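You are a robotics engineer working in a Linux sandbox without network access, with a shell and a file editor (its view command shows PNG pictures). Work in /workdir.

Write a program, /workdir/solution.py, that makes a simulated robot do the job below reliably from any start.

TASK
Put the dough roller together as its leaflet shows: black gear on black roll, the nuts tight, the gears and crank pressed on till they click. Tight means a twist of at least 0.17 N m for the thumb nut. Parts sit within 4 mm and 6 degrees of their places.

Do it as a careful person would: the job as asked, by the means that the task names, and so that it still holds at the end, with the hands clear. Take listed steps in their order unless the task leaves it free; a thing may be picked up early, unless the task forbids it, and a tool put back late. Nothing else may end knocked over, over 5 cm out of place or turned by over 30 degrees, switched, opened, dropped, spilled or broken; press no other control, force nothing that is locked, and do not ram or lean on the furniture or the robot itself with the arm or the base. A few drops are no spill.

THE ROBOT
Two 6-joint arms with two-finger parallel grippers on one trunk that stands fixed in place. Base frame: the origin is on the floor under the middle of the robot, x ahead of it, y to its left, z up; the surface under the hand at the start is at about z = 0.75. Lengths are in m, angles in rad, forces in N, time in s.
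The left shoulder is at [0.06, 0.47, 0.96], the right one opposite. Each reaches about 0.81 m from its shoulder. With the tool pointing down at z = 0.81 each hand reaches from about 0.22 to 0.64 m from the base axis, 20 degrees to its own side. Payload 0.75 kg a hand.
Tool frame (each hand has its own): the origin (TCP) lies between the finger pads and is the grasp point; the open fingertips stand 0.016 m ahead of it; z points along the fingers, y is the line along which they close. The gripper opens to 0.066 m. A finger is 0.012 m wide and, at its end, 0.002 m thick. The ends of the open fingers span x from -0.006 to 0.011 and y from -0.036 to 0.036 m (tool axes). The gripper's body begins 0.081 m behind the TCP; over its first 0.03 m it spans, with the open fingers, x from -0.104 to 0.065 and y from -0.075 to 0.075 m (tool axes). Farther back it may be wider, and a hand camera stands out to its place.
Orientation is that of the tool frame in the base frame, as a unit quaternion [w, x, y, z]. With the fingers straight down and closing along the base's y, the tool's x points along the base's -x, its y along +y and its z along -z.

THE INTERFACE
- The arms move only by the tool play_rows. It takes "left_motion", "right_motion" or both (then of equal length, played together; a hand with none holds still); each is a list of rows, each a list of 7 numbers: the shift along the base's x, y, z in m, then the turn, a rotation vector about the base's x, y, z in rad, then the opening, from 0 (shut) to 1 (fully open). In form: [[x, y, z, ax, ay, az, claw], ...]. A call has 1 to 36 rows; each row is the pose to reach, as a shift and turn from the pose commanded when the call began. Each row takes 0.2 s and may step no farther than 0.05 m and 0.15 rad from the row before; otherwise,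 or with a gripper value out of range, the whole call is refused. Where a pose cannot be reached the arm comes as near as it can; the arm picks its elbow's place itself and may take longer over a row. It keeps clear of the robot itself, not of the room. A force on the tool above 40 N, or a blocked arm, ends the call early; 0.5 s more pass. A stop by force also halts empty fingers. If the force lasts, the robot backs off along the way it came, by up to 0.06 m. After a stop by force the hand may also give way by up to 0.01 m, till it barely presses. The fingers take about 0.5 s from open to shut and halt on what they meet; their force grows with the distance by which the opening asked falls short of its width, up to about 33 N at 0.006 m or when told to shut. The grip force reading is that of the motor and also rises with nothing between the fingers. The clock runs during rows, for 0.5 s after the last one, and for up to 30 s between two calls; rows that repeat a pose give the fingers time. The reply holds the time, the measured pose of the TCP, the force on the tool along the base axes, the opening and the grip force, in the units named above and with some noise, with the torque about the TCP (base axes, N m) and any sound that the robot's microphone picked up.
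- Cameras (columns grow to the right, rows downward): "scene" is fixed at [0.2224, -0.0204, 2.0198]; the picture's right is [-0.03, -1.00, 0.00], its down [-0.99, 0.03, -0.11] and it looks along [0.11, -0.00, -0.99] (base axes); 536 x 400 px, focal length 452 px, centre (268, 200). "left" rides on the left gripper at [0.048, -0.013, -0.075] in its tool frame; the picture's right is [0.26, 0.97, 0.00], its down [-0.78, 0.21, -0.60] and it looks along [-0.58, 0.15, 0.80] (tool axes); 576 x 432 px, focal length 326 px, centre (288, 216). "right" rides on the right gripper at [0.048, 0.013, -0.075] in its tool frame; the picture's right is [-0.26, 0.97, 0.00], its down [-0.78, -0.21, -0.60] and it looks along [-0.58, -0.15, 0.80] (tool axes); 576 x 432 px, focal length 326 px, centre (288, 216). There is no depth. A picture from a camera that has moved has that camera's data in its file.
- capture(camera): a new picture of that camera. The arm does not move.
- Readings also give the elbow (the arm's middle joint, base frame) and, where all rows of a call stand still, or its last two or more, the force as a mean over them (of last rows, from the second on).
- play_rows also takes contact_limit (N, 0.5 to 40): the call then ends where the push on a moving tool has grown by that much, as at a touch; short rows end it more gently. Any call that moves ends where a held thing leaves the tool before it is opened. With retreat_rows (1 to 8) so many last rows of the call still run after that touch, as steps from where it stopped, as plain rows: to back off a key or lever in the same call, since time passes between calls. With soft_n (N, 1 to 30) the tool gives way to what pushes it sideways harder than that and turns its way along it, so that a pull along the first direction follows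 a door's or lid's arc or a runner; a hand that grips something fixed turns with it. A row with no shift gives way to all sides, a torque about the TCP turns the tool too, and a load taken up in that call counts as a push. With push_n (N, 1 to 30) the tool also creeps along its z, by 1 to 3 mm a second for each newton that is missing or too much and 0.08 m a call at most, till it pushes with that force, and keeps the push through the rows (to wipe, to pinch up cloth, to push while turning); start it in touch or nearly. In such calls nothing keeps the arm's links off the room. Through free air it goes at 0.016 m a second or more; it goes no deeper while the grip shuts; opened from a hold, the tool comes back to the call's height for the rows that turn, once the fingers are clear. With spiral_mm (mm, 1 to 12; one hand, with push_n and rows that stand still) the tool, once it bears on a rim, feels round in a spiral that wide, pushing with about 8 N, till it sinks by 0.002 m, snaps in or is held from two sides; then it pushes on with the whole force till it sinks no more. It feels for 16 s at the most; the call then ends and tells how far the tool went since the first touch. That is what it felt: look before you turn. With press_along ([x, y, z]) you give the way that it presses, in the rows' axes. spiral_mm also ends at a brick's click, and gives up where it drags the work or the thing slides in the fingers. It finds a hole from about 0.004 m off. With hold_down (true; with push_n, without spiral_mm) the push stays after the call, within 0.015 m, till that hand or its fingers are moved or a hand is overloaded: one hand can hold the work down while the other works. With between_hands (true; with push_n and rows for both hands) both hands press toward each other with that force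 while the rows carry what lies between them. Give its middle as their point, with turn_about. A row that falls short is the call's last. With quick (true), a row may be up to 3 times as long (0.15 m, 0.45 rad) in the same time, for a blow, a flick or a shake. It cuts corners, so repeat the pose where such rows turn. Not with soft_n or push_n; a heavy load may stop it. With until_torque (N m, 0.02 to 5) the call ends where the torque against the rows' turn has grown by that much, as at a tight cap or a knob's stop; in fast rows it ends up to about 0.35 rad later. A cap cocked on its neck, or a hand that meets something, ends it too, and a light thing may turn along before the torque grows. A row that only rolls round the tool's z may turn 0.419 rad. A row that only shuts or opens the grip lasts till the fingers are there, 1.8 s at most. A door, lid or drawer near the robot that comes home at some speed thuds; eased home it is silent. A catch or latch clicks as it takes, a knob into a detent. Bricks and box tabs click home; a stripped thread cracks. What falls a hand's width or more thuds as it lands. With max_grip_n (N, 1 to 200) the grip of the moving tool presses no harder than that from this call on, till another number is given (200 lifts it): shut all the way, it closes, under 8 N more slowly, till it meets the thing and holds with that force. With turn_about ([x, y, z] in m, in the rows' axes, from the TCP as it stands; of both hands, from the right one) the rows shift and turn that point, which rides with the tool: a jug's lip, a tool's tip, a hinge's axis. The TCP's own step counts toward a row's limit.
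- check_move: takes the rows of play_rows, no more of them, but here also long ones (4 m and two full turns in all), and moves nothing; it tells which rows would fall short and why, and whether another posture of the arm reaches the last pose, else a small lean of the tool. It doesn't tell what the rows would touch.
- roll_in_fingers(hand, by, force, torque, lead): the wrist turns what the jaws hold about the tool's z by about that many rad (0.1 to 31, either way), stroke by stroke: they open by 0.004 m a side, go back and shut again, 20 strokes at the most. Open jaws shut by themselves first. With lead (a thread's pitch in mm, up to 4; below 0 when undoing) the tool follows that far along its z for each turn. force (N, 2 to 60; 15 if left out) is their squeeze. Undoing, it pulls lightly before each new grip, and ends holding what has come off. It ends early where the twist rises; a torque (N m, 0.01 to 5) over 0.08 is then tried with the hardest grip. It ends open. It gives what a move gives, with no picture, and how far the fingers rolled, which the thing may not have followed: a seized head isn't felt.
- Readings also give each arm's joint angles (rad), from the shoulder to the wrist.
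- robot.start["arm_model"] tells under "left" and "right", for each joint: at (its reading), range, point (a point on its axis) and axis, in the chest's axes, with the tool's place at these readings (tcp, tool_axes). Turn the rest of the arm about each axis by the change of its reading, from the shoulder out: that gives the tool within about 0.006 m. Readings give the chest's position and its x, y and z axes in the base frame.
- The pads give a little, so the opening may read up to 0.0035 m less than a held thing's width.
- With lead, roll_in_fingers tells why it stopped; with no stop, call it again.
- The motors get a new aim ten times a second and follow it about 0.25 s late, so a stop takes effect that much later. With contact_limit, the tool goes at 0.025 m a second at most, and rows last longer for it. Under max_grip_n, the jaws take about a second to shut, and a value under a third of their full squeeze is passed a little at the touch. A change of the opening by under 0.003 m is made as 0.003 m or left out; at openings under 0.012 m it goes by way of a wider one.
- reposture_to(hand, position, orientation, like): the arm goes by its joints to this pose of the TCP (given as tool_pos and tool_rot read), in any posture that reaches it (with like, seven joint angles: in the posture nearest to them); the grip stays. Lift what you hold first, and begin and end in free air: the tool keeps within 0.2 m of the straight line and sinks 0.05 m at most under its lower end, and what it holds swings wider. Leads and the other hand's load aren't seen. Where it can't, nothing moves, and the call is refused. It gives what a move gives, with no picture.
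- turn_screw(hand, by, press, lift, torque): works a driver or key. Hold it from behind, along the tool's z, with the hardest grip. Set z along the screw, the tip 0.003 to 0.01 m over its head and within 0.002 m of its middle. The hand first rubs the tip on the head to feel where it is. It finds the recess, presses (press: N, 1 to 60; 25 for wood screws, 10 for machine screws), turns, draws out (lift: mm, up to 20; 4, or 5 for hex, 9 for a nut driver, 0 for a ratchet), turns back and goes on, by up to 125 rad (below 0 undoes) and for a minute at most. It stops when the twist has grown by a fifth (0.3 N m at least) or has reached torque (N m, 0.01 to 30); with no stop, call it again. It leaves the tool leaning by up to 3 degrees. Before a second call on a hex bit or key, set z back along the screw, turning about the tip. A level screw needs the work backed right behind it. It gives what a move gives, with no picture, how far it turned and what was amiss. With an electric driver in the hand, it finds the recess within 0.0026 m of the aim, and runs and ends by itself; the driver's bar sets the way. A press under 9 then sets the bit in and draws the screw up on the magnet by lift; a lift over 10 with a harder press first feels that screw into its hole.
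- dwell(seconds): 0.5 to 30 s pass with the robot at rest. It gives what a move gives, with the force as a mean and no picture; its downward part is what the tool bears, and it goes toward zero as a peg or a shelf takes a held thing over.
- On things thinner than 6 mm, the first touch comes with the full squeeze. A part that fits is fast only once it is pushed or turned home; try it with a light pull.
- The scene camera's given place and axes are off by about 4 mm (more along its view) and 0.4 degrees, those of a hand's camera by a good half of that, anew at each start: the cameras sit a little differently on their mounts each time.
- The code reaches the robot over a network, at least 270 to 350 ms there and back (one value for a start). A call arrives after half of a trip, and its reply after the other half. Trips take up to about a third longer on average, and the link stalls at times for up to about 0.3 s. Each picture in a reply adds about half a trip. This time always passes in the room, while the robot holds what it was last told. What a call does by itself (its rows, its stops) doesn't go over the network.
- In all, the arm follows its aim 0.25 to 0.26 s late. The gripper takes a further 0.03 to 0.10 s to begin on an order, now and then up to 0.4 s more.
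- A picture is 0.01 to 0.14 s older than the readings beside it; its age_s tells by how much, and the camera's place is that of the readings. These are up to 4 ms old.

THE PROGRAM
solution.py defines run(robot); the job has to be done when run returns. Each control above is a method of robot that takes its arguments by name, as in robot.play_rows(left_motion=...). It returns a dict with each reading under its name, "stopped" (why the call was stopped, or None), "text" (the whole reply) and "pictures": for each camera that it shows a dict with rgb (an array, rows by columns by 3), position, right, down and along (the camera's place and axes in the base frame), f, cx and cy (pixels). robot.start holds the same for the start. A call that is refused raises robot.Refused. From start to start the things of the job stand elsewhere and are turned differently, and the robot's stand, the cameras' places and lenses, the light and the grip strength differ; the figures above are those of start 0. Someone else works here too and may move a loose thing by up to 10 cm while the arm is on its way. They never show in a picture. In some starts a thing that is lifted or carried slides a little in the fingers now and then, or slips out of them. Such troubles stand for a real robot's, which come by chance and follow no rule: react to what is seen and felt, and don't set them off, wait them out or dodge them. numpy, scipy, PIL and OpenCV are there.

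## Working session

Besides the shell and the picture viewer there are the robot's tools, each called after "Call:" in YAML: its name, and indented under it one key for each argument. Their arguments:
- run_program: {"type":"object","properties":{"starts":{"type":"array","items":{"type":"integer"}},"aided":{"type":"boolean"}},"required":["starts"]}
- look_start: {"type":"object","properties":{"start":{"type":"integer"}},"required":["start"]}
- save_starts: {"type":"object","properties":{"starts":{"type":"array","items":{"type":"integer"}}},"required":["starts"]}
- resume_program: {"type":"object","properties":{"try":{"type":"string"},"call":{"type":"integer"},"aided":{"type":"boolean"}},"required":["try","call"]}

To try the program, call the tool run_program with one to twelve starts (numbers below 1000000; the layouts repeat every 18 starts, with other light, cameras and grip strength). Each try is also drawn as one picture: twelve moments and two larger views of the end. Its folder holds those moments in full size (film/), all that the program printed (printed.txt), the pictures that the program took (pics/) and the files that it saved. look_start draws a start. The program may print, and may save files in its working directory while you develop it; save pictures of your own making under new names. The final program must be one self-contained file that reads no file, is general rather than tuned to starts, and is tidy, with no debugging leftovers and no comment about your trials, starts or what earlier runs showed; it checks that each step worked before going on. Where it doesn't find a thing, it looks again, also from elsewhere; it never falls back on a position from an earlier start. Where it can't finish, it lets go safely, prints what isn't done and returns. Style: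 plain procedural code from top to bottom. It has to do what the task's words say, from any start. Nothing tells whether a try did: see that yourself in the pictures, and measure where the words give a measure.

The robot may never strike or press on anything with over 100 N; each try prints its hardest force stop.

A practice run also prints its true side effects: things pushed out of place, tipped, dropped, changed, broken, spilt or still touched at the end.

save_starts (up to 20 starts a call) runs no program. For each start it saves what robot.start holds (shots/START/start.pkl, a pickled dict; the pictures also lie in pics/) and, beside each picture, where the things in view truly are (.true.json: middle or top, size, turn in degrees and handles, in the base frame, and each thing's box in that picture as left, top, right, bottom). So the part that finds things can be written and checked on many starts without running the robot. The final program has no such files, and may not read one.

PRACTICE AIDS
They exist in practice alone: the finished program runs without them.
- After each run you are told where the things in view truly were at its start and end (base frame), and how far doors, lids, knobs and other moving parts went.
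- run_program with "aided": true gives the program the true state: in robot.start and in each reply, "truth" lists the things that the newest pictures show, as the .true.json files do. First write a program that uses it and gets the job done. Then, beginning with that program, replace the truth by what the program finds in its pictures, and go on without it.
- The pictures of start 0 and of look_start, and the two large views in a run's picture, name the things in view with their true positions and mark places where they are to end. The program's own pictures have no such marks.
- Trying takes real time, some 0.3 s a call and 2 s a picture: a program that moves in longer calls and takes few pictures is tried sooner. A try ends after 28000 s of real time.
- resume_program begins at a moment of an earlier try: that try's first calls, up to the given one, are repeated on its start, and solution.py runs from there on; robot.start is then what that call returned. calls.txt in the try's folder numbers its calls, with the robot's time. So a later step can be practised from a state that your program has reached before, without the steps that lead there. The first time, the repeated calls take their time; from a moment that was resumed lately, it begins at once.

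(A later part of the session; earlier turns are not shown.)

```bash
cd /workdir; cat src/60_moving.py src/75_handling.py
```

```text
# ---------------------------------------------------------------- moving the arms
# The joints sag under load and stick within a band of friction. Each move aims past its goal by both, and ends with the
# aim back in the middle of the band, so that the arm stays put. What is still missing is learnt as it goes.

SAG = np.array([0, 3.5, 2.2, 12.6, 3.9, 3.4]) * 1e-3
BAND = np.array([2.6, 11, 4, 2.3, 2.6, 2.2]) * 1e-3
BAND_PER_LOAD = np.array([0, 1.23, 0.72, 0.6, 1.5, 0]) * 1e-3
LINK = {}
SOUNDS = []


class Setback(Exception):
    """Something did not go as planned; the step is to be tried again."""


def call(control, **arguments):
    reply = getattr(LINK['robot'], control)(**arguments)
    take_readings(reply)
    SOUNDS.extend(line for line in reply['text'].split('heard:')[1:])
    return reply


def look(camera):
    return make_view(camera, LINK['robot'].capture(camera=camera)['pictures'][camera])


def tool_of(arm):
    return tool_pose(arm, arm['q'])


def resting_aim(arm, q):
    return q - SAG * gravity_load(arm, q) + arm['trim'].mean(0)


def reposture(arm, aim):
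    """Sends the arm by its joints, which also makes its commanded pose known. Returns whether it agreed to go."""
    T = chain(arm, aim)[0]
    x, y, z, w = Rotation.from_matrix(T[:3, :3]).as_quat().tolist()
    try:
        reply = call('reposture_to', hand=arm['hand'], position=T[:3, 3].tolist(), orientation=[w, x, y, z], like=np.insert(aim, 2, 0).tolist())
    except LINK['robot'].Refused:
        return False
    arm['aim'] = None if reply['stopped'] else aim
    if reply['stopped']:
        raise Setback(f"stopped: {reply['stopped']}")
    return True


def take_aim(arm):
    """Makes sure that the arm's commanded pose is known; failing all else, it is taken to be where the arm rests."""
    if arm['aim'] is None and not reposture(arm, resting_aim(arm, arm['q'])):
        arm['aim'] = resting_aim(arm, arm['q'])


def play(aims, **options):
    """Plays lists of joint aims, one list of equal length for each hand that is to move."""
    for hand in aims:
        take_aim(ARMS[hand])
    hands = list(aims)
    both = np.stack([np.vstack([ARMS[hand]['aim'], aims[hand]]) for hand in hands], 1)
    flanges = np.stack([chain(ARMS[hand], both[:, k])[0] for k, hand in enumerate(hands)], 1)
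    rows = []
    for k in range(1, len(both)):
        steps = np.array([difference(a, b) for a, b in zip(flanges[k], flanges[k - 1])])
        pieces = int(max(norm(steps[:, :3]).max() / 0.045, norm(steps[:, 3:]).max() / 0.14)) + 1
        rows += list(np.linspace(both[k - 1], both[k], pieces + 1)[1:])
    for first in range(0, len(rows), 36):
        motions = {}
        for k, hand in enumerate(hands):
            arm, part = ARMS[hand], np.array(rows[first:first + 36])[:, k]
            origin = chain(arm, arm['aim'])[0]
            motions[hand + '_motion'] = [difference(T, origin).tolist() + [arm['claw']] for T in chain(arm, part)[0]]
            arm['aim'] = part[-1]
        reply = call('play_rows', **motions, **options)
        if reply['stopped'] or 'short' in reply['text']:
            for hand in hands:
                ARMS[hand]['aim'] = None
            break
    return reply


def friction_band(arm, q):
    return BAND + BAND_PER_LOAD * np.abs(gravity_load(arm, q))


def aims_along(arm, qs, hold=2, rest=True):
    """The aims that take the joints through these angles, and the way that each joint goes last."""
    qs = np.reshape(qs, (-1, 6))
    steps = np.diff(np.vstack([arm['q'], qs]), axis=0)
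    ways = np.clip(steps * np.sqrt(len(qs)) / 0.0008, -1, 1)
    band = friction_band(arm, qs) + (arm['trim'][1] - arm['trim'][0]) / 2
    aims = resting_aim(arm, qs) + 0.9 * ways * band
    return np.vstack([aims] + [aims[-1]] * hold + [resting_aim(arm, qs[-1])] * rest), ways[-1]


def follow(arm, qs, learning=0.0, hold=2, **options):
    """Moves through some postures, one a row."""
    aims, ways = aims_along(arm, qs, hold)
    reply = play({arm['hand']: aims}, **options)
    if reply['stopped']:
        raise Setback(f"stopped: {reply['stopped']}")
    missing = np.clip(np.reshape(qs, (-1, 6))[-1] - arm['q'], -0.008, 0.008)
    arm['trim'] = np.clip(arm['trim'] + learning * missing * np.array([np.clip(-ways, 0, 1), np.clip(ways, 0, 1)]) ** 2, -0.02, 0.02)
    return reply


def nearest_posture(arm, tool, like):
    """The posture for a tool pose. A pose that lies just too far is reached with the tool leaning a little."""
    leaning = np.r_[0, 0, 0, unit(np.cross(tool[:3, 2], tool[:3, 3] - arm['shoulder']))]
    for lean in np.arange(0, 0.12, 0.004):
        options = postures(arm, nudged(tool, lean * leaning))[0]
        distances = np.where(options[:, 2] > 0.33, np.abs(options - like).max(1), 9)
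        if distances.min() < 0.9:
            return options[distances.argmin()]
    raise Setback('out of reach')


def straight(arm, tool, step, start=None):
    """Postures along the straight way to a tool pose."""
    q = arm['q'] if start is None else start
    origin = tool_pose(arm, q)
    change, qs = difference(tool, origin), []
    count = int(max(norm(change[:3]), 0.15 * norm(change[3:])) / step) + 1
    for share in np.arange(1, count + 1) / count:
        q = nearest_posture(arm, nudged(origin, change * share), q)
        qs.append(q)
    return np.array(qs)


def miss(arm, tool):
    gap = difference(tool, tool_of(arm))
    return max(norm(gap[:3]), 0.08 * norm(gap[3:]))


def glide(arm, tool, step=0.012, within=None):
    """Moves the tool straight through free air and, if asked, corrects till it is within so much of the pose."""
    follow(arm, straight(arm, tool, step), 0.3)
    for _ in range(4):
        if within is None or miss(arm, tool) < within:
            break
        follow(arm, straight(arm, tool, step), 0.5)


def line_up(arm, tool, point, way, size, within=0.4 * MM):
    """Corrects the tool's pose so that a point riding on it lies true across the way. The light joints, which step more
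    finely than the shoulder and the elbow, do it alone where they can."""
    along = np.outer(way, way)
    weights = np.block([[np.eye(3) - 0.8 * along, 0 * along], [0 * along, size * (0.35 * np.eye(3) + 0.65 * along)]])
    for attempt in range(8):
        now = tool_of(arm)
        gap = weights @ lever(now[:3, 3], point) @ difference(tool, now)
        if norm(gap) < within * (1 + 0.1 * attempt):
            break
        for joints in ([0, 3, 4, 5], range(6)):
            J, step = (weights @ jacobian(arm, arm['q'], point))[:, joints], np.zeros(6)
            step[joints] = np.linalg.solve(J.T @ J + 1e-4 * np.eye(len(joints)), J.T @ gap)
            if norm(gap - J @ step[joints]) < 0.8 * within:
                break
        follow(arm, arm['q'] + step, 0.4)
    note('  line_up', attempt, round(norm(gap) * 1000, 2))  #dev


def run_along(arm, corners):
    """Plays a way between postures in rows, with a gentle start and end. Returns whether the arm got there."""
    qs = np.vstack([joint_line(a, b, 0.02)[1:] for a, b in zip([arm['q']] + corners, corners)])
    tools = chain(arm, np.vstack([arm['q'], qs]))[0]
    lengths = np.maximum.reduce([norm(np.diff(tools[:, :3, 3], axis=0)) / 0.036, np.abs(np.diff(np.vstack([arm['q'], qs]), axis=0)).max(1) / 0.14,
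                                 np.linalg.norm(np.diff(tools[:, :3, :3], axis=0), axis=(1, 2)) / 0.18])
    progress = np.cumsum(lengths / np.clip(np.minimum(np.cumsum(lengths), np.cumsum(lengths[::-1])[::-1]) / 2 + 0.3, 0, 1))
    qs = qs[np.unique(np.r_[np.searchsorted(progress, np.arange(1, progress[-1])), len(qs) - 1])]
    stretched = np.abs(qs[:, 4]) < 0.2
    for part in np.split(np.arange(len(qs)), np.flatnonzero(np.diff(stretched)) + 1):
        last = qs[min(part[-1] + stretched[part[0]], len(qs) - 1)]
        if not (stretched[part[0]] and reposture(arm, resting_aim(arm, last))):
            follow(arm, np.vstack([qs[part[:-1]], last]), hold=1)
        if np.abs(arm['q'] - last).max() > 0.06:
            return False
    return True


def travel(arm, goal):
    """Takes the arm through free air to a posture: in rows or, where they fall short, by its joints."""
    arm['trim'] *= 0.7
    for in_rows in (True, False):
        corners = route(arm, goal, max(arm['width'], arm['claw'] * OPEN))
        if corners is None:
            raise Setback('no free way')
        if in_rows and run_along(arm, corners):
            return
    for a, b in zip([arm['q']] + corners, corners):
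        if not all(reposture(arm, resting_aim(arm, q)) for q in joint_line(a, b, 0.5)[1:]):
            raise Setback('the arm finds no way')


def spin(arm, angle, **options):
    """Rolls the tool about its own z with the last joint alone."""
    take_aim(arm)
    axis = chain(arm, arm['aim'])[0][:3, 2]
    rows = [[0, 0, 0] + (axis * a).tolist() + [arm['claw']] for a in np.linspace(0, angle, int(abs(angle) / 0.41) + 2)[1:]]
    reply = call('play_rows', **{arm['hand'] + '_motion': rows}, **options)
    arm['aim'] = None if reply['stopped'] or 'short' in reply['text'] else arm['aim'] + np.eye(6)[5] * angle * arm['side']
    return reply


def set_fingers(arm, width, rows=1, **options):
    arm['claw'] = float(np.clip(width / OPEN, 0, 1))
    take_aim(arm)
    return play({arm['hand']: [arm['aim']] * rows}, **options)


def parking_posture(arm):
    return postures(arm, pose((0.24, -0.44 * arm['side'], 1.1), np.diag([-1.0, 1, -1])))[0, 0]


def park(arm):
    if not arm['held'] and np.abs(arm['q'] - parking_posture(arm)).max() > 0.2:
        travel(arm, parking_posture(arm))


# ---------------------------------------------------------------- picking up and putting down

def sight(thing):
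    """Looks once more at a part that the hand is about to take. Returns its pose as this hand sees it from here."""
    shape, views, others = thing['shape'], thing['views'], all_but(thing)
    if thing.get('started') and shape['name'] == 'tray':
        return frame_seen(views[-1]) @ inv(frame_pose()) @ thing['T']
    lean = 0.004 if lies_flat(shape, thing['T']) else 0.05
    found = fit(views, shape, thing['T'], belief([0.004] * 3 + [lean, lean, 0.1]), (10, 7, 5, 3, 2), others, 1.8)
    last = judge(views[-1:], shape, dict(counts=found['counts'][-1:], edges=found['edges'][-1:], seen=found['seen'][-1:]), others)
    note('  sight', round(last['quality'], 2), found['counts'][-1], difference(found['seen'][-1], thing['T'])[:3] * 1000)  #dev
    snap('sight', views[-1:], shape, found['seen'][-1:])  #dev
    if last['quality'] < 0.3 or mismatch(shape, found['seen'][-1], thing['T']) > 0.012:
        raise Setback(f"the {shape['name']} is not where it was")
    return aligned(shape, found['seen'][-1], thing['T'])


def grip(arm, grasp):
    """Shuts the fingers and checks that they have met something as wide as the grasp."""
    set_fingers(arm, 0, 2)
    note('  grip', round(arm['width'] * 1000, 1), 'of', round(grasp['width'] * 1000, 1))  #dev
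    return max(grasp['width'] - 0.005, 0.3 * grasp['width']) < arm['width'] < grasp['width'] + 0.004


def let_go(arm, opening):
    """Eases the arm, opens the fingers and draws the hand back."""
    thing, arm['held'] = arm['held'], None
    if thing:
        thing.update(T=tool_of(arm) @ thing['in hand'], state='loose', views=[])
    follow(arm, arm['q'], hold=0)
    set_fingers(arm, opening, 2)
    tools = np.array([backed(tool_of(arm), share * STAND_OFF) for share in (1, 0.7, 0.4, 0.2)])
    rooms = np.where(np.isfinite(postures(arm, tools)).any((1, 2)), hand_room(tools, opening, obstacles()), -1)
    glide(arm, tools[np.minimum(rooms, 0.003).argmax()], 0.008)


def approach(thing, hold):
    """Brings the open hand round a part, steered by its camera. Returns the part's pose as the hand last saw it."""
    arm, grasp, shape = hold['arm'], hold['grasp'], thing['shape']
    on_part, T = inv(thing['T']) @ hold['tool'], thing['T']
    park(other_arm(arm))
    arm['claw'] = grasp['opening'] / OPEN
    travel(arm, straight(arm, backed(hold['tool'], STAND_OFF), 0.02, hold['q'])[-1])
    near = 0.004 + min(0.02, np.max(TIP - apply(inv(on_part), shape['corners'])[:, 2]))
    for distance in (near + 0.004, near):
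        thing['views'] = thing['views'][-3:] + [look(arm['hand'])]
        T = sight(thing)
        tool = T @ on_part
        if distance > near:
            glide(arm, backed(tool, distance))
        else:
            line_up(arm, backed(tool, distance), tool[:3, 3], tool[:3, 2], 0.02, max(0.0005, (grasp['opening'] - grasp['width']) / 12))
    low = room_gap(apply(hold['tool'], hand_points(grasp['opening'])[:8])).min() < 0.0012
    glide(arm, shifted(tool, -0.004 * EZ * low), 0.005, None if low else 0.0012)
    note('  at grasp', difference(tool_of(arm), tool)[:3] * 1000, 'low' * int(low))  #dev
    return T


def centred(tool, T, grasp):
    """The part's pose in tool axes once the shutting fingers have squared it between them."""
    in_hand = inv(tool) @ T
    planned = inv(grasp['tools'][0])
    point, axis = apply(in_hand, grasp['point']), in_hand[:3, :3] @ planned[1, :3]
    return nudged(in_hand, np.r_[-point[1] * EY, np.cross(axis, EY)], point)


def has_lost(arm):
    return arm['width'] < max(arm['held']['gripped'] - 0.0045, 0.4 * arm['held']['gripped'])


def check_grip(arm):
    """Notices if the fingers have lost what they held."""
    thing = arm['held']
    if thing and has_lost(arm):
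        T = tool_of(arm) @ thing['in hand']
        corners = apply(T, thing['shape']['corners'])
        thing.update(state='loose', started=False, views=[], T=shifted(T, -EZ * (corners[:, 2] - floor_under(corners)).min()))
        thing.pop('way', None)
        thing['grasp']['cost'] += 1
        arm['held'] = None
        raise Setback(f"the {thing['shape']['name']} has slipped out of the fingers")


def is_blinded(arm):
    """The held tray fills the picture of the hand's camera with bare metal."""
    return arm['held']['shape']['name'] == 'tray'


def see_held(arm, view):
    """Finds the held part's pose in the fingers. It is taken to lie as it was gripped unless the picture clearly says otherwise."""
    check_grip(arm)
    thing, tool = arm['held'], tool_pose(arm, view['joints'][arm['hand']])
    if is_blinded(arm):
        thing['T'] = tool @ thing['in hand']
        return
    shape, expected, pad = thing['shape'], tool @ thing['as gripped'], apply(tool, (0, 0, 0.01))
    L, others = lever(expected[:3, 3], pad), all_but(thing)

    def fitted(slide, spin, spreads, reaches):
        guess = nudged(expected, np.r_[tool[:3, [0, 2]] @ slide, spin * tool[:3, 1]], pad)
        return judge([view], shape, fit([view], shape, guess, L.T @ belief(spreads, tool[:3, :3]) @ L, reaches, others, 0.05), others)
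    found = fitted((0, 0), 0, [0.001, 0.0003, 0.001, 0.005, 0.006, 0.005], (9, 6, 4, 3, 2))
    doubtful = found['quality'] < 0.9 * thing.get('held quality', 0.62)
    fits = [fitted((0, 0), spin, [0.002, 0.0004, 0.002, 0.04, 0.06, 0.03], (16, 11, 7, 4, 3, 2)) for spin in [0] + [0.1, -0.1, 0.25, -0.25] * int(doubtful)]
    fits += [fitted(slide, 0, [0.003, 0.0004, 0.003, 0.01, 0.02, 0.01], (14, 10, 7, 4, 3, 2)) for slide in list(circle(0.006, sides=6)) * int(doubtful)]
    slid = max(fits, key=lambda f: f['quality'])
    note('  held', round(found['quality'], 2), round(slid['quality'], 2), found['counts'], len(fits), *[difference(inv(tool) @ aligned(shape, f['T'], expected), thing['as gripped']) * [1000, 1000, 1000, 57, 57, 57] for f in (found, slid)], round(arm['width'] * 1000, 1))  #dev
    if slid['quality'] > max(found['quality'] + 0.04, 0.3):
        if mismatch(shape, slid['T'], found['T']) > 0.002:
            thing['correction'] = np.eye(4)
        found = slid
        thing['as gripped'] = inv(tool) @ aligned(shape, slid['T'], expected)
    snap('held', [view], shape, found['seen'], others)  #dev
    if found['quality'] > 0.25:
        thing['in hand'] = inv(tool) @ aligned(shape, found['T'], expected) @ thing['correction']
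        thing['held quality'] = max(found['quality'], thing.get('held quality', 0.62) - 0.03)
    thing['T'] = tool @ thing['in hand']


def pick(thing, hold):
    arm, grasp = hold['arm'], hold['grasp']
    twin = inv(thing['T']) @ hold['T']
    T = approach(thing, hold) @ twin
    tool = tool_of(arm)
    if not grip(arm, grasp):
        grasp['cost'] += 0.5
        let_go(arm, grasp['opening'])
        raise Setback(f"the fingers missed the {thing['shape']['name']}")
    thing.pop('held quality', None)
    thing.update({'state': 'held', 'gripped': arm['width'], 'grasp': grasp, 'correction': np.eye(4)})
    thing.setdefault('first place', hold['T'])
    thing['in hand'] = thing['as gripped'] = centred(tool, T, grasp)
    arm['held'] = thing
    glide(arm, shifted(tool_of(arm), -way_out(thing)), 0.006)
    thing.pop('way', None)
    see_held(arm, look(arm['hand']))


def tool_for(arm, T):
    return T @ inv(arm['held']['in hand'])


def carry_to(arm, T, like):
    """Carries the held part through free air to a pose and looks at it there."""
    travel(arm, nearest_posture(arm, tool_for(arm, T), like))
    view = look(arm['hand'])
    see_held(arm, view)
    return view


def set_down(arm, hold):
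    """Stands the held part on the table."""
    thing = arm['held']
    thing.pop('way', None)
    carry_to(arm, shifted(hold['T'], 0.035 * EZ), hold['q'])
    glide(arm, tool_for(arm, shifted(hold['T'], 0.004 * EZ)), 0.008)
    for depth in (0.003, 0.006):
        goal = tool_for(arm, shifted(hold['T'], -depth * EZ))
        follow(arm, straight(arm, goal, 0.002))
        note('  down', depth, difference(tool_of(arm), goal)[:3] * 1000)  #dev
        if tool_of(arm)[2, 3] - goal[2, 3] > 0.002:
            break
    let_go(arm, thing['grasp']['opening'])
    thing['T'] = settled(thing['shape'], thing['T'])


def put_down(arm):
    """Frees the hand: stands the part on a free spot, puts a roll back on its rack or, failing all else, lays the part down as it hangs."""
    thing, cloud, h = arm['held'], obstacles(), HANDS.index(arm['hand'])
    shape = thing['shape']
    grasps = [dict(thing['grasp'], tools=twins_of(shape) @ inv(thing['in hand']))]
    hanging = unit(np.vstack([-EZ, np.c_[circle(0.6, sides=4), -np.ones(4)]]) @ thing['in hand'][:3, :3])
    for ups in (None, shape['rests'], hanging):
        on_rack = 'roll' in shape['name'] and ups is not hanging
        where = site(thing['first place'], -0.045 * EZ, grasps) if on_rack else staging(shape, grasps, cloud, ups=ups)
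        for _ in range(3):
            hold = None
            while not hold and where['least'][:, h].min(initial=np.inf) < np.inf:
                hold = settle(where, where['least'][:, h, 0].argmin(), h, 0, grasps, cloud)
            if not hold:
                break
            try:
                return set_down(arm, hold)
            except Setback as setback:
                note('  not put down', setback)  #dev
                if not arm['held']:
                    return
                where['least'][norm(where['places'][:, :3, 3] - hold['T'][:3, 3]) < 0.03] = np.inf
```

```bash
cd /workdir; cat src/72_planning.py src/77_pushing.py; cat dev/tr.sh dev/tw.sh dev/res.sh dev/full.py; ls runs | tail -15
```

```text
# ---------------------------------------------------------------- planning who carries a part, and by way of where

HANDS = ('left', 'right')
STAND_OFF = 0.045
HOP_COST = 3.0
STANDS = {'drive roll': (), 'idler roll': (), 'white gear': (EX, -EX), 'black gear': (EX, -EX), 'block': (EZ, EX, EY), 'nut': (EZ, EX),
          'bar': (EZ, EX), 'cover': (EZ, EX, -EX), 'guard': KINDS['guard']['rests'][:1], 'chute': KINDS['chute']['rests'][:2]}


def backed(tool, distance):
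    return shifted(tool, -distance * tool[:3, 2])


def posture_cost(q):
    """Postures are poor with the elbow stretched, the wrist straight or a joint near its end."""
    ends = np.minimum(q - LOW, HIGH - q)[..., 3:].min(-1)
    cost = (8 * np.maximum(0.8 - q[..., 2], 0) ** 2 + 10 * np.maximum(0.6 - np.abs(q[..., 4]), 0) ** 2 + 20 * np.maximum(0.35 - ends, 0) ** 2
            + 100 * np.maximum(q[..., 1] - HIGH[1] + 0.12, 0) ** 2 + 0.3 * (np.abs(q[..., 3]) > 1.9))
    return np.where((q[..., 2] > 0.45) & (np.abs(q[..., 4]) > 0.22) & (ends > 0.1), cost, np.inf)


def lean_cost(tools, way):
    return 0.8 * (1 - tools[..., :3, 2] @ unit(way))


def stance(arm, tool, grasp, way, cloud, stand_off=STAND_OFF, caution=1):
    """The cost and posture of holding a part that comes or leaves along the way, with room for the open hand to come and go."""
    tools = np.array([tool, backed(tool, stand_off / 3), backed(tool, stand_off), shifted(tool, -way / 2), shifted(tool, -way)])
    gap = hand_room(tools[:1], grasp['opening'], cloud, 0.006)[0]
    if gap < 0.0008:
        return np.inf, None
    qs = postures(arm, tools)
    costs = np.where(np.abs(qs - qs[0]).max((0, 2)) < 0.8, posture_cost(qs[0]), np.inf)
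    costs[~((qs[..., 2] > 0.38) & (qs[..., 4] * np.sign(qs[0, :, 4]) > 0.15)).all(0)] = np.inf
    for k in np.argsort(costs):
        if costs[k] < np.inf and arm_room(arm, qs[:, k], True).min() > 0.008:
            gap = min(gap, hand_room(tools[1:3], grasp['opening'], cloud, 0.006).min(), hand_room(tools[[0, 3, 4]], grasp['width'], cloud, 0.006).min())
            if gap > 0.0008:
                return lean_cost(tool, way) + caution * (costs[k] + 0.08 * max(5 - gap / MM, 0) ** 2), qs[0, k]
    return np.inf, None


def site(places, way, grasps, extra=0.0, caution=1):
    """Some poses of a part, with a first, hopeful cost for each hand, grasp and twin. With caution, awkward holds cost more."""
    places, tools = np.reshape(places, (-1, 4, 4)), np.array([grasp['tools'] for grasp in grasps])
    costs = np.full((len(places), 2) + tools.shape[:2], np.inf, np.float32)
    corners = np.c_[hand_points(0.013)[[0, 1, 2, 3, 4, 5, 6, 7] + list(range(48, 84))], np.ones(44)]
    for k, T in enumerate(places):
        placed = T @ tools
        fits = (placed[..., 2, :] @ corners.T).min(-1) > TABLE_Z - 0.003
        for h, hand in enumerate(HANDS):
            near = fits & (norm(placed[..., :3, :] @ (0, 0, -0.2, 1) - ARMS[hand]['shoulder']) < 0.603)
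            if near.any():
                costs[k, h][near] = caution * posture_cost(postures(ARMS[hand], placed[near])).min(1) + lean_cost(placed[near], way)
    extra = np.zeros(len(places)) + extra
    costs += extra[:, None, None, None]
    return dict(places=places, way=way, extra=extra, costs=costs, least=costs.min(3), known={}, stand_off=STAND_OFF, caution=caution, surcharge=0)


def free_spots(radius, cloud, keep_out):
    """Flat, free spots for a thing of this size: some near each arm and some that both may reach. Also how tight each is."""
    cells = MAP[::3, ::3].reshape(-1, 3).astype(float)
    ring = cells[:, None] + np.c_[circle(radius + 0.004, sides=8), np.zeros(8)]
    floors = floor_under(ring)
    cells[:, 2] = floors[:, 0]
    freedom = np.minimum(cKDTree(np.vstack([cloud, keep_out])[:, :2]).query(cells[:, :2])[0] - radius, room_gap(cells + 0.1 * EZ) - radius)
    good = (np.ptp(floors, axis=1) == 0) & (cells[:, 2] < BOARD_Z + 0.001) & on_table(cells, radius + 0.012) & (freedom > 0.006)
    good &= room_gap(ring + 0.02 * EZ).min(1) > 0.004
    cells, tightness = cells[good], np.maximum(1 - freedom[good] / 0.05, 0)
    left, right = (norm(cells - ARMS[hand]['shoulder'] * (1, 1, 0) - cells * EZ) for hand in HANDS)
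    chosen = []
    for distance, count in ((np.abs(left - 0.45), 3), (np.abs(right - 0.45), 3), (np.maximum(left, right), 4), (left + right + np.maximum(left - 0.57, 0) * 3, 2),
                            (left + right + np.maximum(right - 0.57, 0) * 3, 2)):
        merits = -distance - 0.08 * tightness ** 2
        for _ in range(count if len(cells) else 0):
            for k in chosen:
                merits[norm(cells - cells[k]) < 0.05] = -np.inf
            chosen += [merits.argmax()] * int(merits.max() > -np.inf)
    return cells[chosen], tightness[chosen]


def staging(shape, grasps, cloud, keep_out=np.zeros((0, 3)), ups=None):
    """Poses in which a part may be put down for a while: those in which it stands firmly, or with the given directions up."""
    places, extra = [], []
    for up in STANDS.get(shape['name'], shape['rests']) if ups is None else ups:
        corners = (shape['corners'] - shape['middle']) @ upright_turn(up).T
        turning = shape['round_about'] is None or abs(up @ shape['round_about']) < 0.9
        yaws = turns(2, np.radians(np.arange(0, 180 if shape['twofold'] and up[2] > 0.9 else 360, 30 if turning else 360)))
        for spot, tightness in zip(*free_spots(norm(corners[:, :2]).max(), cloud, keep_out)):
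            for R in yaws @ upright_turn(up):
                places.append(pose(spot - corners[:, 2].min() * EZ - R @ shape['middle'], R))
                extra.append(0.3 * tightness)
    return site(places, -0.04 * EZ, grasps, np.array(extra), 3)


def settle(where, k, h, g, grasps, cloud):
    """Checks the best twin of a hopeful entry in full. Returns the cost, the tool's pose and the posture once it has stood the check."""
    twin = where['costs'][k, h, g].argmin()
    if (k, h, g, twin) in where['known']:
        return where['known'][k, h, g, twin]
    tool = where['places'][k] @ grasps[g]['tools'][twin]
    cost, q = stance(ARMS[HANDS[h]], tool, grasps[g], where['way'], nearby(cloud, tool[None, :3, 3], 0.27), where['stand_off'], where['caution'])
    where['known'][k, h, g, twin] = dict(tool=tool, q=q, T=tool @ inv(grasps[g]['tools'][0]), arm=ARMS[HANDS[h]], grasp=grasps[g], place=k)
    where['costs'][k, h, g, twin] = cost + where['extra'][k]
    where['least'][k, h, g] = where['costs'][k, h, g].min()
    return None


def cheapest_way(start, between, goal, grasps, cloud):
    """The cheapest chain of holds from the start to the goal, through up to three places between. Returns its cost and its holds."""
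    own = np.array([grasp['cost'] for grasp in grasps], np.float32)
    for _ in range(3000):
        onward, resting = [goal['least'].min(0, initial=np.inf) + goal['surcharge'] + own], []
        for _ in range(3 if between and len(between['places']) else 0):
            resting.append((between['least'] + onward[-1]).min((1, 2)))
            onward.append((between['least'] + resting[-1][:, None, None]).min(0) + own + HOP_COST)
        totals = start['least'].min(0) + np.array(onward)
        hops, h, g = np.unravel_index(totals.argmin(), totals.shape)
        if totals.min() == np.inf:
            break
        entries = [(start, start['least'][:, h, g].argmin(), h, g)]
        for level in range(hops - 1, -1, -1):
            k = (between['least'][:, h, g] + resting[level]).argmin()
            entries.append((between, k, h, g))
            h, g = np.unravel_index((between['least'][k] + onward[level]).argmin(), onward[level].shape)
            entries.append((between, k, h, g))
        entries.append((goal, goal['least'][:, h, g].argmin(), h, g))
        holds = [settle(*entry, grasps, cloud) for entry in entries]
        if all(holds):
            return totals.min(), holds
    return np.inf, None


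def is_along_stud(grasp):
    return grasp['tools'][0][2, 2] < -0.99


def seat_site(thing, steps, grasps):
    """Some seats for one kind of part as a goal. The crank may go on turned about its shaft.
    A nut that is held askew can only be set on its stud, to be taken anew from above."""
    step, places = steps[0], frame_pose() @ np.array([step['T'] for step in steps])
    way = frame_pose()[:3, :3] @ step['way']
    if step['name'] == 'crank':
        angles = np.radians(np.arange(-120, 121, 15))
        return site(places @ poses(np.zeros(3), turns(0, angles)), way * (step['entry'] + 0.015), grasps, 0.5 * np.abs(angles))
    goal = site(places, way * (step['entry'] + 0.015), grasps)
    if step['name'] == 'guard':
        goal['stand_off'] = 0.2 * STAND_OFF
    if step['name'] == 'nut':
        goal['surcharge'] = np.where([is_along_stud(grasp) for grasp in grasps], 0, np.inf if thing.get('started') else HOP_COST - 0.5)
    return goal


def plan(thing, steps, ignored=()):
    """The first carry toward one of some seats: the holds at its start and end, and the step if the end is that step's seat."""
    grasps, cloud = grasps_of(thing['shape']), obstacles(thing, *ignored)
    start, goal = site(thing['T'], way_out(thing), grasps), seat_site(thing, steps, grasps)
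    cost, holds = cheapest_way(start, None, goal, grasps, cloud)
    if cost > HOP_COST + 1.5 and not thing.get('started'):
        cost, holds = cheapest_way(start, staging(thing['shape'], grasps, cloud), goal, grasps, cloud)
    if not holds:
        return dict(cost=np.inf)
    return dict(cost=cost, start=holds[0], end=holds[1], step=steps[holds[1]['place'] % len(steps)] if len(holds) == 2 else None)


def way_out(thing):
    """The way along which a part came to where it is: back along it the part comes free. A started part is only eased."""
    way = thing.get('way', -0.045 * EZ)
    return unit(way) * (1e-4 if thing['shape']['name'] in FASTENED else 0.011) if thing.get('started') else way


# ---------------------------------------------------------------- pushing a part to where it can be gripped

SHUT = dict(opening=0, width=0)


def shut_hand_at(arm, tip):
    """A random pose of the shut hand with its tip at a spot, leaning outward as a far reach needs it."""
    out = tip - arm['shoulder']
    R = turns(2, np.arctan2(out[1], out[0]) + RNG.normal(0, 0.3)) @ turns(1, np.pi - RNG.uniform(0, 1.05)) @ turns(2, np.pi * RNG.integers(2))
    return pose(tip - R @ (0.003, 0, TIP), R)


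def first_touch(tool, points, way):
    """How far along a way from this pose the shut hand is when it first touches some points, and the point that it touches."""
    local, distances = apply(inv(tool), points), np.arange(-0.04, 0.02, 0.001)
    shifts = distances[:, None, None] * (way @ tool[:3, :3])
    close = np.flatnonzero(hand_gap(local - shifts[4::8], 0).min(0) < 0.005)
    gaps = hand_gap(local[close] - shifts, 0)
    k = np.argmax(gaps.min(1, initial=1) < 0.0005)
    return (distances[k], points[close[gaps[k].argmin()]]) if k else (np.nan, None)


def stroke(arm, thing, points, feet, way):
    """A random stroke of the shut hand that moves a part this way: from the side, which turns it too, or pressed on its top.
    Returns the hand's first and last pose, the part's poses on the way and how doubtful the stroke is; None if it is of no use."""
    tip, pressing = points[RNG.integers(len(points))], RNG.random() < 0.3
    tool, toward = shut_hand_at(arm, tip), -EZ if pressing else unit(way)
    if tip[2] < floor_under(tip[None])[0] + 0.005 or not np.isfinite(postures(arm, tool)).any():
        return None
    near = nearby(points, tip[None], 0.04)
    distance, touch = first_touch(tool, near, toward)
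    if touch is None:
        return None
    foot = touch + unit(way) * 0.6 * (touch[2] - floor_under(touch[None])[0])
    tipping = max(0.004 - cv2.pointPolygonTest(feet, tuple(foot[:2] / MM), True) * MM, 0)
    spread, track = 0.85 * feet.reshape(-1, 2).std(0) * MM, [thing['T']]
    for share in np.arange(6) / 6:
        lever_arm = (touch + share * way - apply(track[-1], thing['shape']['middle'])) * (1, 1, 0)
        swing = np.cross(lever_arm, way / 6) / (spread @ spread + lever_arm @ lever_arm)
        track.append(nudged(track[-1], np.r_[way / 6, swing * (not pressing)], touch + share * way))
    turned = norm(difference(track[-1], track[0])[3:])
    tool = shifted(tool, toward * distance)
    errors = 0.004 * np.array([np.cross(unit(way), EZ), unit(way) if pressing else 0.6 * EZ])
    righting = np.cross(tool[:3, 2], -EZ) * 4 * max(-way @ unit(tip - arm['shoulder']), 0) * pressing
    if turned < 1.1:
        return dict(first=shifted(tool, toward * (0.006 if pressing else -0.008)), track=np.array(track), back=-toward * 0.006, arm=arm,
                    last=nudged(tool, np.r_[way - 0.006 * pressing * EZ, righting], touch),
                    doubt=150 * tipping + 0.3 * pressing + 0.5 * turned + 8 * norm(way),
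                    misses=lambda: np.array([first_touch(shifted(tool, error), near, toward)[0] for error in np.vstack([errors, -errors])]))


def hindrance(placed, start, tree):
    """For sets of a part's points, the gap to other things and whether the part would have had to climb a step or leave the table."""
    gaps = np.minimum(tree.query(placed, distance_upper_bound=0.05)[0], placed[..., 1] - TABLE['right']).min(-1)
    climbing = floor_under(placed + 0.002 * unit(placed - start + 1e-9)) > np.maximum(start[:, 2] - 0.001, floor_under(start) + 0.001)
    return gaps, (climbing | ~on_table(placed, 0.01)).any(-1)


def reach_to(placed):
    return np.min([norm((placed.mean(-2) - arm['shoulder'])[..., :2]) for arm in ARMS.values()], 0)


def is_open(track, points, tree):
    placed = np.array([apply(T, points) for T in track])
    gaps, stuck = hindrance(placed[1:], placed[0], tree)
    return gaps.min() > min(tree.query(placed[0])[0].min() - 0.0005, 0.006) and not stuck.any() and reach_to(placed[-1]) < max(reach_to(placed[0]), 0.715)


def way_left(points, tree):
    """For a part shifted by whole centimetres, how far it still has to slide, round what is in its way, to lie well within reach and in the open."""
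    placed = points + np.dstack([*np.mgrid[-30:31, -30:31], np.zeros((61, 61))])[:, :, None] * 0.01
    gaps, stuck = hindrance(placed, points, tree)
    tolls = 0.06 * (stuck | (gaps < 0.004)) + 0.02 * (reach_to(placed) > 0.71)
    left = np.where((reach_to(placed) < 0.54) & (gaps > 0.025) & ~stuck, 0, 9.0)
    for _ in range(70):
        left = np.minimum(left, ndimage.grey_erosion(left, structure=-0.01 * np.hypot(*np.mgrid[-1:2, -1:2])) + tolls)
    return left


def is_sound(option, cloud):
    """Whether the arm can make a stroke, and the fingers meet the part squarely even if they are a little off."""
    option['q'], end = (stance(option['arm'], option[end], SHUT, -0.035 * EZ, cloud, 0.003)[1] for end in ('first', 'last'))
    if option['q'] is None or end is None or np.abs(option['q'] - end).max() > 1.2:
        return False
    misses = option['misses']()
    return bool(np.all(np.abs(misses[::2]) < 0.0045) and np.all(misses < 0.008))


def best_stroke(thing):
    """The stroke after which a part is easiest to pick up or, if it takes more than one, that with the most gain."""
    shape, cloud, options = thing['shape'], obstacles(thing), []
    own, tree, grasps = cloud_of(shape), cKDTree(cloud), grasps_of(shape)
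    points = apply(thing['T'], own)
    heights = points[:, 2] - floor_under(points)
    feet = cv2.convexHull((points[heights < heights.min() + 0.003, :2] / MM).astype(np.float32))
    left = way_left(evenly(points, 100), tree)
    arms = [arm for arm in ARMS.values() if norm((points - arm['shoulder'])[:, :2]).min() < 0.75]
    for k in range(2500 * len(arms)):
        option = stroke(arms[k % len(arms)], thing, points, feet, turns(2, RNG.uniform(0, 2 * np.pi))[0] * RNG.uniform(0.02, 0.085))
        if option and is_open(option['track'], evenly(own, 150), tree):
            shift = apply(option['track'][-1], shape['middle']) - middle_of(thing)
            gain = left[30, 30] - ndimage.map_coordinates(left, 30 + 100 * shift[:2, None], order=1)[0]
            options.append(dict(option, doubt=option['doubt'] - 25 * np.clip(gain, -0.04, norm(shift))))
    options = sorted(options, key=lambda option: option['doubt'])[:500]
    if options:
        ends = site([option['track'][-1] for option in options], -0.045 * EZ, grasps, np.array([option['doubt'] for option in options]))
        goal = staging(shape, grasps, cloud)
        while holds := cheapest_way(ends, None, goal, grasps, cloud)[1]:
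            if is_sound(options[holds[0]['place']], cloud):
                note('  strokes', len(options), holds[0]['grasp']['point'] * 1000)  #dev
                return options[holds[0]['place']]
            ends['least'][holds[0]['place']] = np.inf
    for option in options:
        if is_sound(option, cloud):
            return option
    raise Setback(f"no way to take hold of the {shape['name']}")


def push_free(thing):
    """Slides or turns a part that can't be gripped as it lies."""
    best = best_stroke(thing)
    arm, first, last = best['arm'], best['first'], best['last']
    note('PUSH', thing['shape']['name'], arm['hand'], 'press' * int(best['back'][2] > 0), difference(best['track'][-1], thing['T']) * [1000, 1000, 1000, 57, 57, 57], first[:3, 2], apply(inv(thing['T']), apply(first, (0.003, 0, TIP))) * 1000)  #dev
    park(other_arm(arm))
    arm['claw'] = 0.0
    travel(arm, straight(arm, shifted(first, 0.035 * EZ), 0.02, best['q'])[-1])
    glide(arm, shifted(first, 0.004 * EZ + 1.5 * best['back'][2] * EZ), 0.008, 0.002)
    for tool, step in ((first, 0.003), (last, 0.004), (shifted(last, best['back']), 0.004), (shifted(last, best['back'] + 0.03 * EZ), 0.008)):
        follow(arm, straight(arm, tool, step))
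        note('  pushing', difference(tool_of(arm), tool)[:3] * 1000, felt(arm))  #dev
    thing.update(T=best['track'][-1], views=[])
#!/bin/bash
# tr.sh RUN START [pattern] [width]: compact trace
f=$(printf "/workdir/runs/%03d_start%s/trace.txt" $1 $2)
grep -E "${3:-PLAN|SETBACK|STEP|  seat|Traceback|Error|jammed}" $f | sed -E 's/ cpu[0-9]+ p[0-9]+//; s/ +/ /g; s/\[ /[/g; s/array//g; s/-0\. /0 /g' | cut -c1-${4:-170}
#!/bin/bash
# tw.sh RUN START a b [exclude regex] [width]: trace window
f=$(printf "/workdir/runs/%03d_start%s/trace.txt" $1 $2)
awk -F'[][ ]' -v a=$3 -v b=$4 '$2>=a && $2<=b' $f | sed -E 's/ [0-9]+s cpu[0-9]+ p[0-9]+//; s/ +/ /g; s/\[ /[/g; s/array//g; s/-0\. /0 /g; s/([0-9]\.[0-9])[0-9]+( |\])/\1\2/g' | grep -vE "${5:-line_up}" | cut -c1-${6:-150}
#!/bin/bash
# res.sh RUN START CALL script... : build with the state saved at that call
cd /workdir; python3 - "$1" "$2" "$3" > /tmp/blob.py <<'P'
import sys,pickle,zlib,base64;sys.path.insert(0,'dev');from sn import stream
L=[l for l in stream(*sys.argv[1:3]) if 'state' in l and l.get('call')==int(sys.argv[3])]
print('BLOB=%r'%base64.b64encode(zlib.compress(pickle.dumps(dict(call=L[-1]['call'],state=L[-1]['state'])))))
P
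shift 3; ./build.sh /tmp/blob.py "$@"
def experiment(robot):
    if 'BLOB' not in globals(): get_ready()
    for name in dict.fromkeys(step['name'] for step in STEPS):
        steps = [step for step in STEPS if step['name'] == name]
        if not keep_trying(lambda: work_on([step for step in steps if not step['done']]), lambda: all(step['done'] for step in steps) or NOW['clock'] > 6500, 7 + 3 * len(steps)):
            note('GIVEN UP', name)
            if name in ('block', 'idler roll', 'drive roll', 'bar') or any(arm['held'] for arm in ARMS.values()): break
    for arm in ARMS.values(): park(arm)
    print('not done', [step['name'] for step in STEPS if not step['done']], round(NOW['clock']))
023_start14
024_start14
024_start7
025_start18
025_start19
025_start20
025_start22
025_start24
025_start25
025_start27
025_start28
025_start30
025_start31
025_start32
025_start35
```

```bash
cd /workdir; for s in 25 27 20; do echo "=== $s"; dev/tr.sh 25 $s 'SETBACK|STEP|GIVEN|PUSH|Traceback' 130 | grep -vE "STEP .* done$" ; done
```

```text
=== 25
[211 523s] PUSH block right [-41.65 -52.29 0. 0 0. -30.01] [0.62 0.24 -0.74] [-33.28 -15.39 19.5 ]
[679 1508s] STEP nut NOT DONE
[833 1774s] STEP nut NOT DONE
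[1153 2404s] PUSH guard left [-50.18 35.19 0. 0. 0. -12.43] [0.61 0. -0.79] [19.97 12.69 74.18]
[1291 2727s] STEP chute NOT DONE
[1299 2753s] SETBACK the chute is not where it was
[1308 2788s] SETBACK the chute is not where it was
=== 27
[660 1406s] STEP nut NOT DONE
[833 1731s] STEP nut NOT DONE
[1160 2367s] PUSH guard left [-11.84 18.46 0. 0 0 -7.4 ] [0.67 -0.32 -0.67] [-12.34 -9.92 34.15]
[1174 2412s] PUSH guard left press [-57.54 -47.17 0. 0. 0. 0. ] [0.59 -0.35 -0.73] [30.52 -0.99 37.6 ]
[1199 2491s] PUSH guard left [-14.21 -23.37 0. 0 0. -2.05] [0.71 -0.18 -0.68] [74.62 10.24 52.86]
[1210 2535s] PUSH guard left [-25.39 -35.41 0. 0. 0 -6.84] [0.74 -0.26 -0.62] [67.9 5.72 56.65]
[1220 2577s] PUSH guard left [-59.08 47.11 0. 0 0. -37.75] [0.42 -0.23 -0.88] [-40.78 -8.6 41.48]
[1246 2665s] PUSH guard left press [-42.12 40.03 0. 0. 0. 0. ] [0.53 -0.46 -0.72] [4.4 -0.82 43.67]
[1275 2755s] SETBACK stopped: stopped in row 5 (left hand): the held thing left the tool; the commanded pose is now the measured o
[1275 2755s] RECOVERY SETBACK the guard has slipped out of the fingers
[1285 2773s] PUSH guard left press [-19.53 -10.87 0. 0. 0. 0. ] [0.41 -0.27 -0.87] [33.75 20.95 52. ]
[1295 2811s] PUSH guard left [-4.94 25.82 0. 0 0 1.73] [0.36 -0.46 -0.81] [3.75 9.5 92.99]
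[1308 2861s] PUSH guard left [-18.15 16.91 0. 0 0 16.64] [0.32 -0.46 -0.82] [28.67 19.75 83.97]
[1315 2896s] GIVEN UP guard
=== 20
[743 1595s] STEP nut NOT DONE
[906 1881s] STEP nut NOT DONE
[1077 2183s] SETBACK the fingers missed the white gear
[1095 2230s] PUSH white gear right [77.92 -29.7 0. 0. 0. -21.63] [0.06 -0.02 -1. ] [18.71 19.59 -32.67]
[1120 2318s] PUSH white gear right [23.2 -5.45 0. 0 0 -5.38] [0.18 -0.08 -0.98] [8.39 -27.73 -16.76]
[1133 2377s] PUSH white gear right [8.55 19.68 0. 0. 0 -5.51] [0.28 -0.07 -0.96] [18.71 -19.62 30.72]
[1145 2433s] PUSH white gear right [19.34 7.6 0. 0 0 -1.33] [0.43 -0.12 -0.9 ] [3. -29.27 4.06]
[1157 2480s] PUSH white gear right [13.09 -17.31 0. 0. 0. 3.06] [0.33 -0.03 -0.94] [12. 2.19 -31.43]
[1169 2530s] PUSH white gear right [-11.29 -18.9 0. 0. 0 0.45] [0.11 0.06 -0.99] [15.45 -19.93 -36.35]
[1182 2586s] PUSH white gear right [15. 13.64 0. 0. 0 0.21] [0.09 -0.02 -1. ] [18.71 -36.14 4.63]
[1194 2637s] PUSH white gear right [-14.91 13.76 0. 0 0. -0.82] [0.56 0.29 -0.78] [0 -28.83 18.03]
[1206 2690s] PUSH white gear right [19.14 8.59 0. 0. 0 3.34] [0.45 -0.09 -0.89] [3. -11.93 -27.02]
[1212 2728s] GIVEN UP white gear
[1244 2806s] SETBACK the fingers missed the cover
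[1379 3099s] SETBACK the fingers missed the guard
[1395 3129s] SETBACK the fingers missed the guard
[1399 3136s] PUSH guard left press [-7.67 54.34 0. 0. 0. 0. ] [0.39 0.05 -0.92] [-24.27 3.72 19.96]
[1543 3508s] SETBACK out of reach
```

```bash
cd /workdir; for s in 18 19 22 24 28 32 35; do echo "=== $s"; dev/tr.sh 25 $s 'SETBACK|STEP|GIVEN|PUSH|Traceback' 110 | grep -vE "STEP .* done$" ; done
```

```text
=== 18
[234 607s] SETBACK the tray has turned too far in the fingers
[822 1812s] STEP nut NOT DONE
[968 2090s] STEP nut NOT DONE
[1344 2839s] PUSH guard left press [-23.82 77. 0. 0. 0. 0. ] [0.47 -0.44 -0.77] [-2.95 1.73 8.53]
[1367 2926s] PUSH guard left press [-33.27 64.16 0. 0. 0. 0. ] [0.29 -0.37 -0.88] [33.75 1.9 52. ]
[1394 3015s] PUSH guard left press [-49.79 57.86 0. 0. 0. 0. ] [0.62 -0.38 -0.69] [-5.59 -0.82 29.94]
[1418 3091s] PUSH guard left press [10.81 41.31 0. 0. 0. 0. ] [0.54 -0.38 -0.75] [5.55 1.9 30.66]
[1445 3181s] PUSH guard left [14.9 22.16 0. 0 0. -30.82] [0.2 -0.72 -0.66] [9.27 17.54 85.88]
[1455 3225s] PUSH guard left [26.01 27.53 0. 0. 0 3.16] [0.33 -0.61 -0.72] [-11.03 6.84 72.71]
[1621 3682s] SETBACK no way to take hold of the chute
[1675 3846s] SETBACK no way to take hold of the chute
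[1765 4134s] SETBACK no way to take hold of the chute
[1884 4519s] SETBACK the chute is not to be found
=== 19
[268 647s] PUSH block right press [-10.94 -60.05 0. 0. 0. 0. ] [0.58 0.4 -0.71] [6.13 8.8 23. ]
[296 730s] PUSH block right press [-1.09 -39.12 0. 0. 0. 0. ] [0.69 -0.05 -0.72] [3.07 8.8 23. ]
[323 818s] PUSH block right press [2.84 -29.33 0. 0. 0. 0. ] [0.68 0.35 -0.65] [3.27 21. 23.87]
[335 865s] PUSH block right [-1.82 -26.36 0. 0. 0. 7.62] [0.71 0.1 -0.7 ] [23.61 12.15 26. ]
[350 914s] PUSH block right [-7.43 -20.6 0. 0 0. 49.95] [0.69 -0.1 -0.72] [3.07 40.78 17.12]
[370 976s] SETBACK stopped: stopped in row 5 (right hand): the arm was blocked; the commanded pose is now the 
[863 2018s] STEP nut NOT DONE
[1019 2312s] STEP nut NOT DONE
[1466 3263s] SETBACK out of reach
=== 22
[232 603s] PUSH block right [-66.18 -41.28 0. 0 0 33.09] [0.72 0.44 -0.53] [-34.28 1.47 26. ]
[916 2136s] STEP nut NOT DONE
[1076 2436s] STEP nut NOT DONE
=== 24
[716 1579s] STEP nut NOT DONE
[898 1900s] STEP nut NOT DONE
[1116 2292s] SETBACK the fingers missed the cover
[1285 2654s] PUSH chute left [-3.62 -25.14 0. 0 0. 18.32] [0.53 0.03 -0.84] [12.02 -9.33 2.18]
[1296 2697s] PUSH chute left press [10.23 62.87 0. 0. 0. 0. ] [0.64 0.06 -0.77] [-7.25 -12.09 50.74]
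=== 28
[340 841s] PUSH block right press [-73.28 37.04 0. 0. 0. 0. ] [0.57 0.46 -0.68] [3.07 21. 23. ]
[354 897s] PUSH block right [-71.03 1.14 0. 0 0 58.8 ] [0.61 0.34 -0.72] [-33.52 -4.84 21.97]
[569 1382s] SETBACK the bar is not where it was
[803 1917s] STEP nut NOT DONE
[978 2247s] STEP nut NOT DONE
=== 32
[711 1541s] STEP nut NOT DONE
[853 1788s] STEP nut NOT DONE
[1163 2394s] PUSH guard left [-41.63 67.94 0. 0 0. -3.14] [0.09 -0.05 -0.99] [3.98 -5.37 21.51]
=== 35
[216 564s] STEP tray NOT DONE
[275 695s] SETBACK the tray has turned too far in the fingers
[1035 2336s] STEP nut NOT DONE
[1449 3144s] SETBACK the fingers missed the guard
[1587 3438s] SETBACK out of reach
[1602 3481s] PUSH guard left press [-66.59 -0.28 0. 0. 0. 0. ] [0.39 -0.4 -0.83] [6.76 2.68 52.42]
[1629 3580s] PUSH guard left press [-73.24 18.42 0. 0. 0. 0. ] [0.38 -0.32 -0.87] [-40.37 2.81 17.48]
[1657 3685s] PUSH guard left [-38.86 -2.79 0. 0. 0 30.53] [0.58 -0.34 -0.74] [-40.71 11.93 78.45]
```

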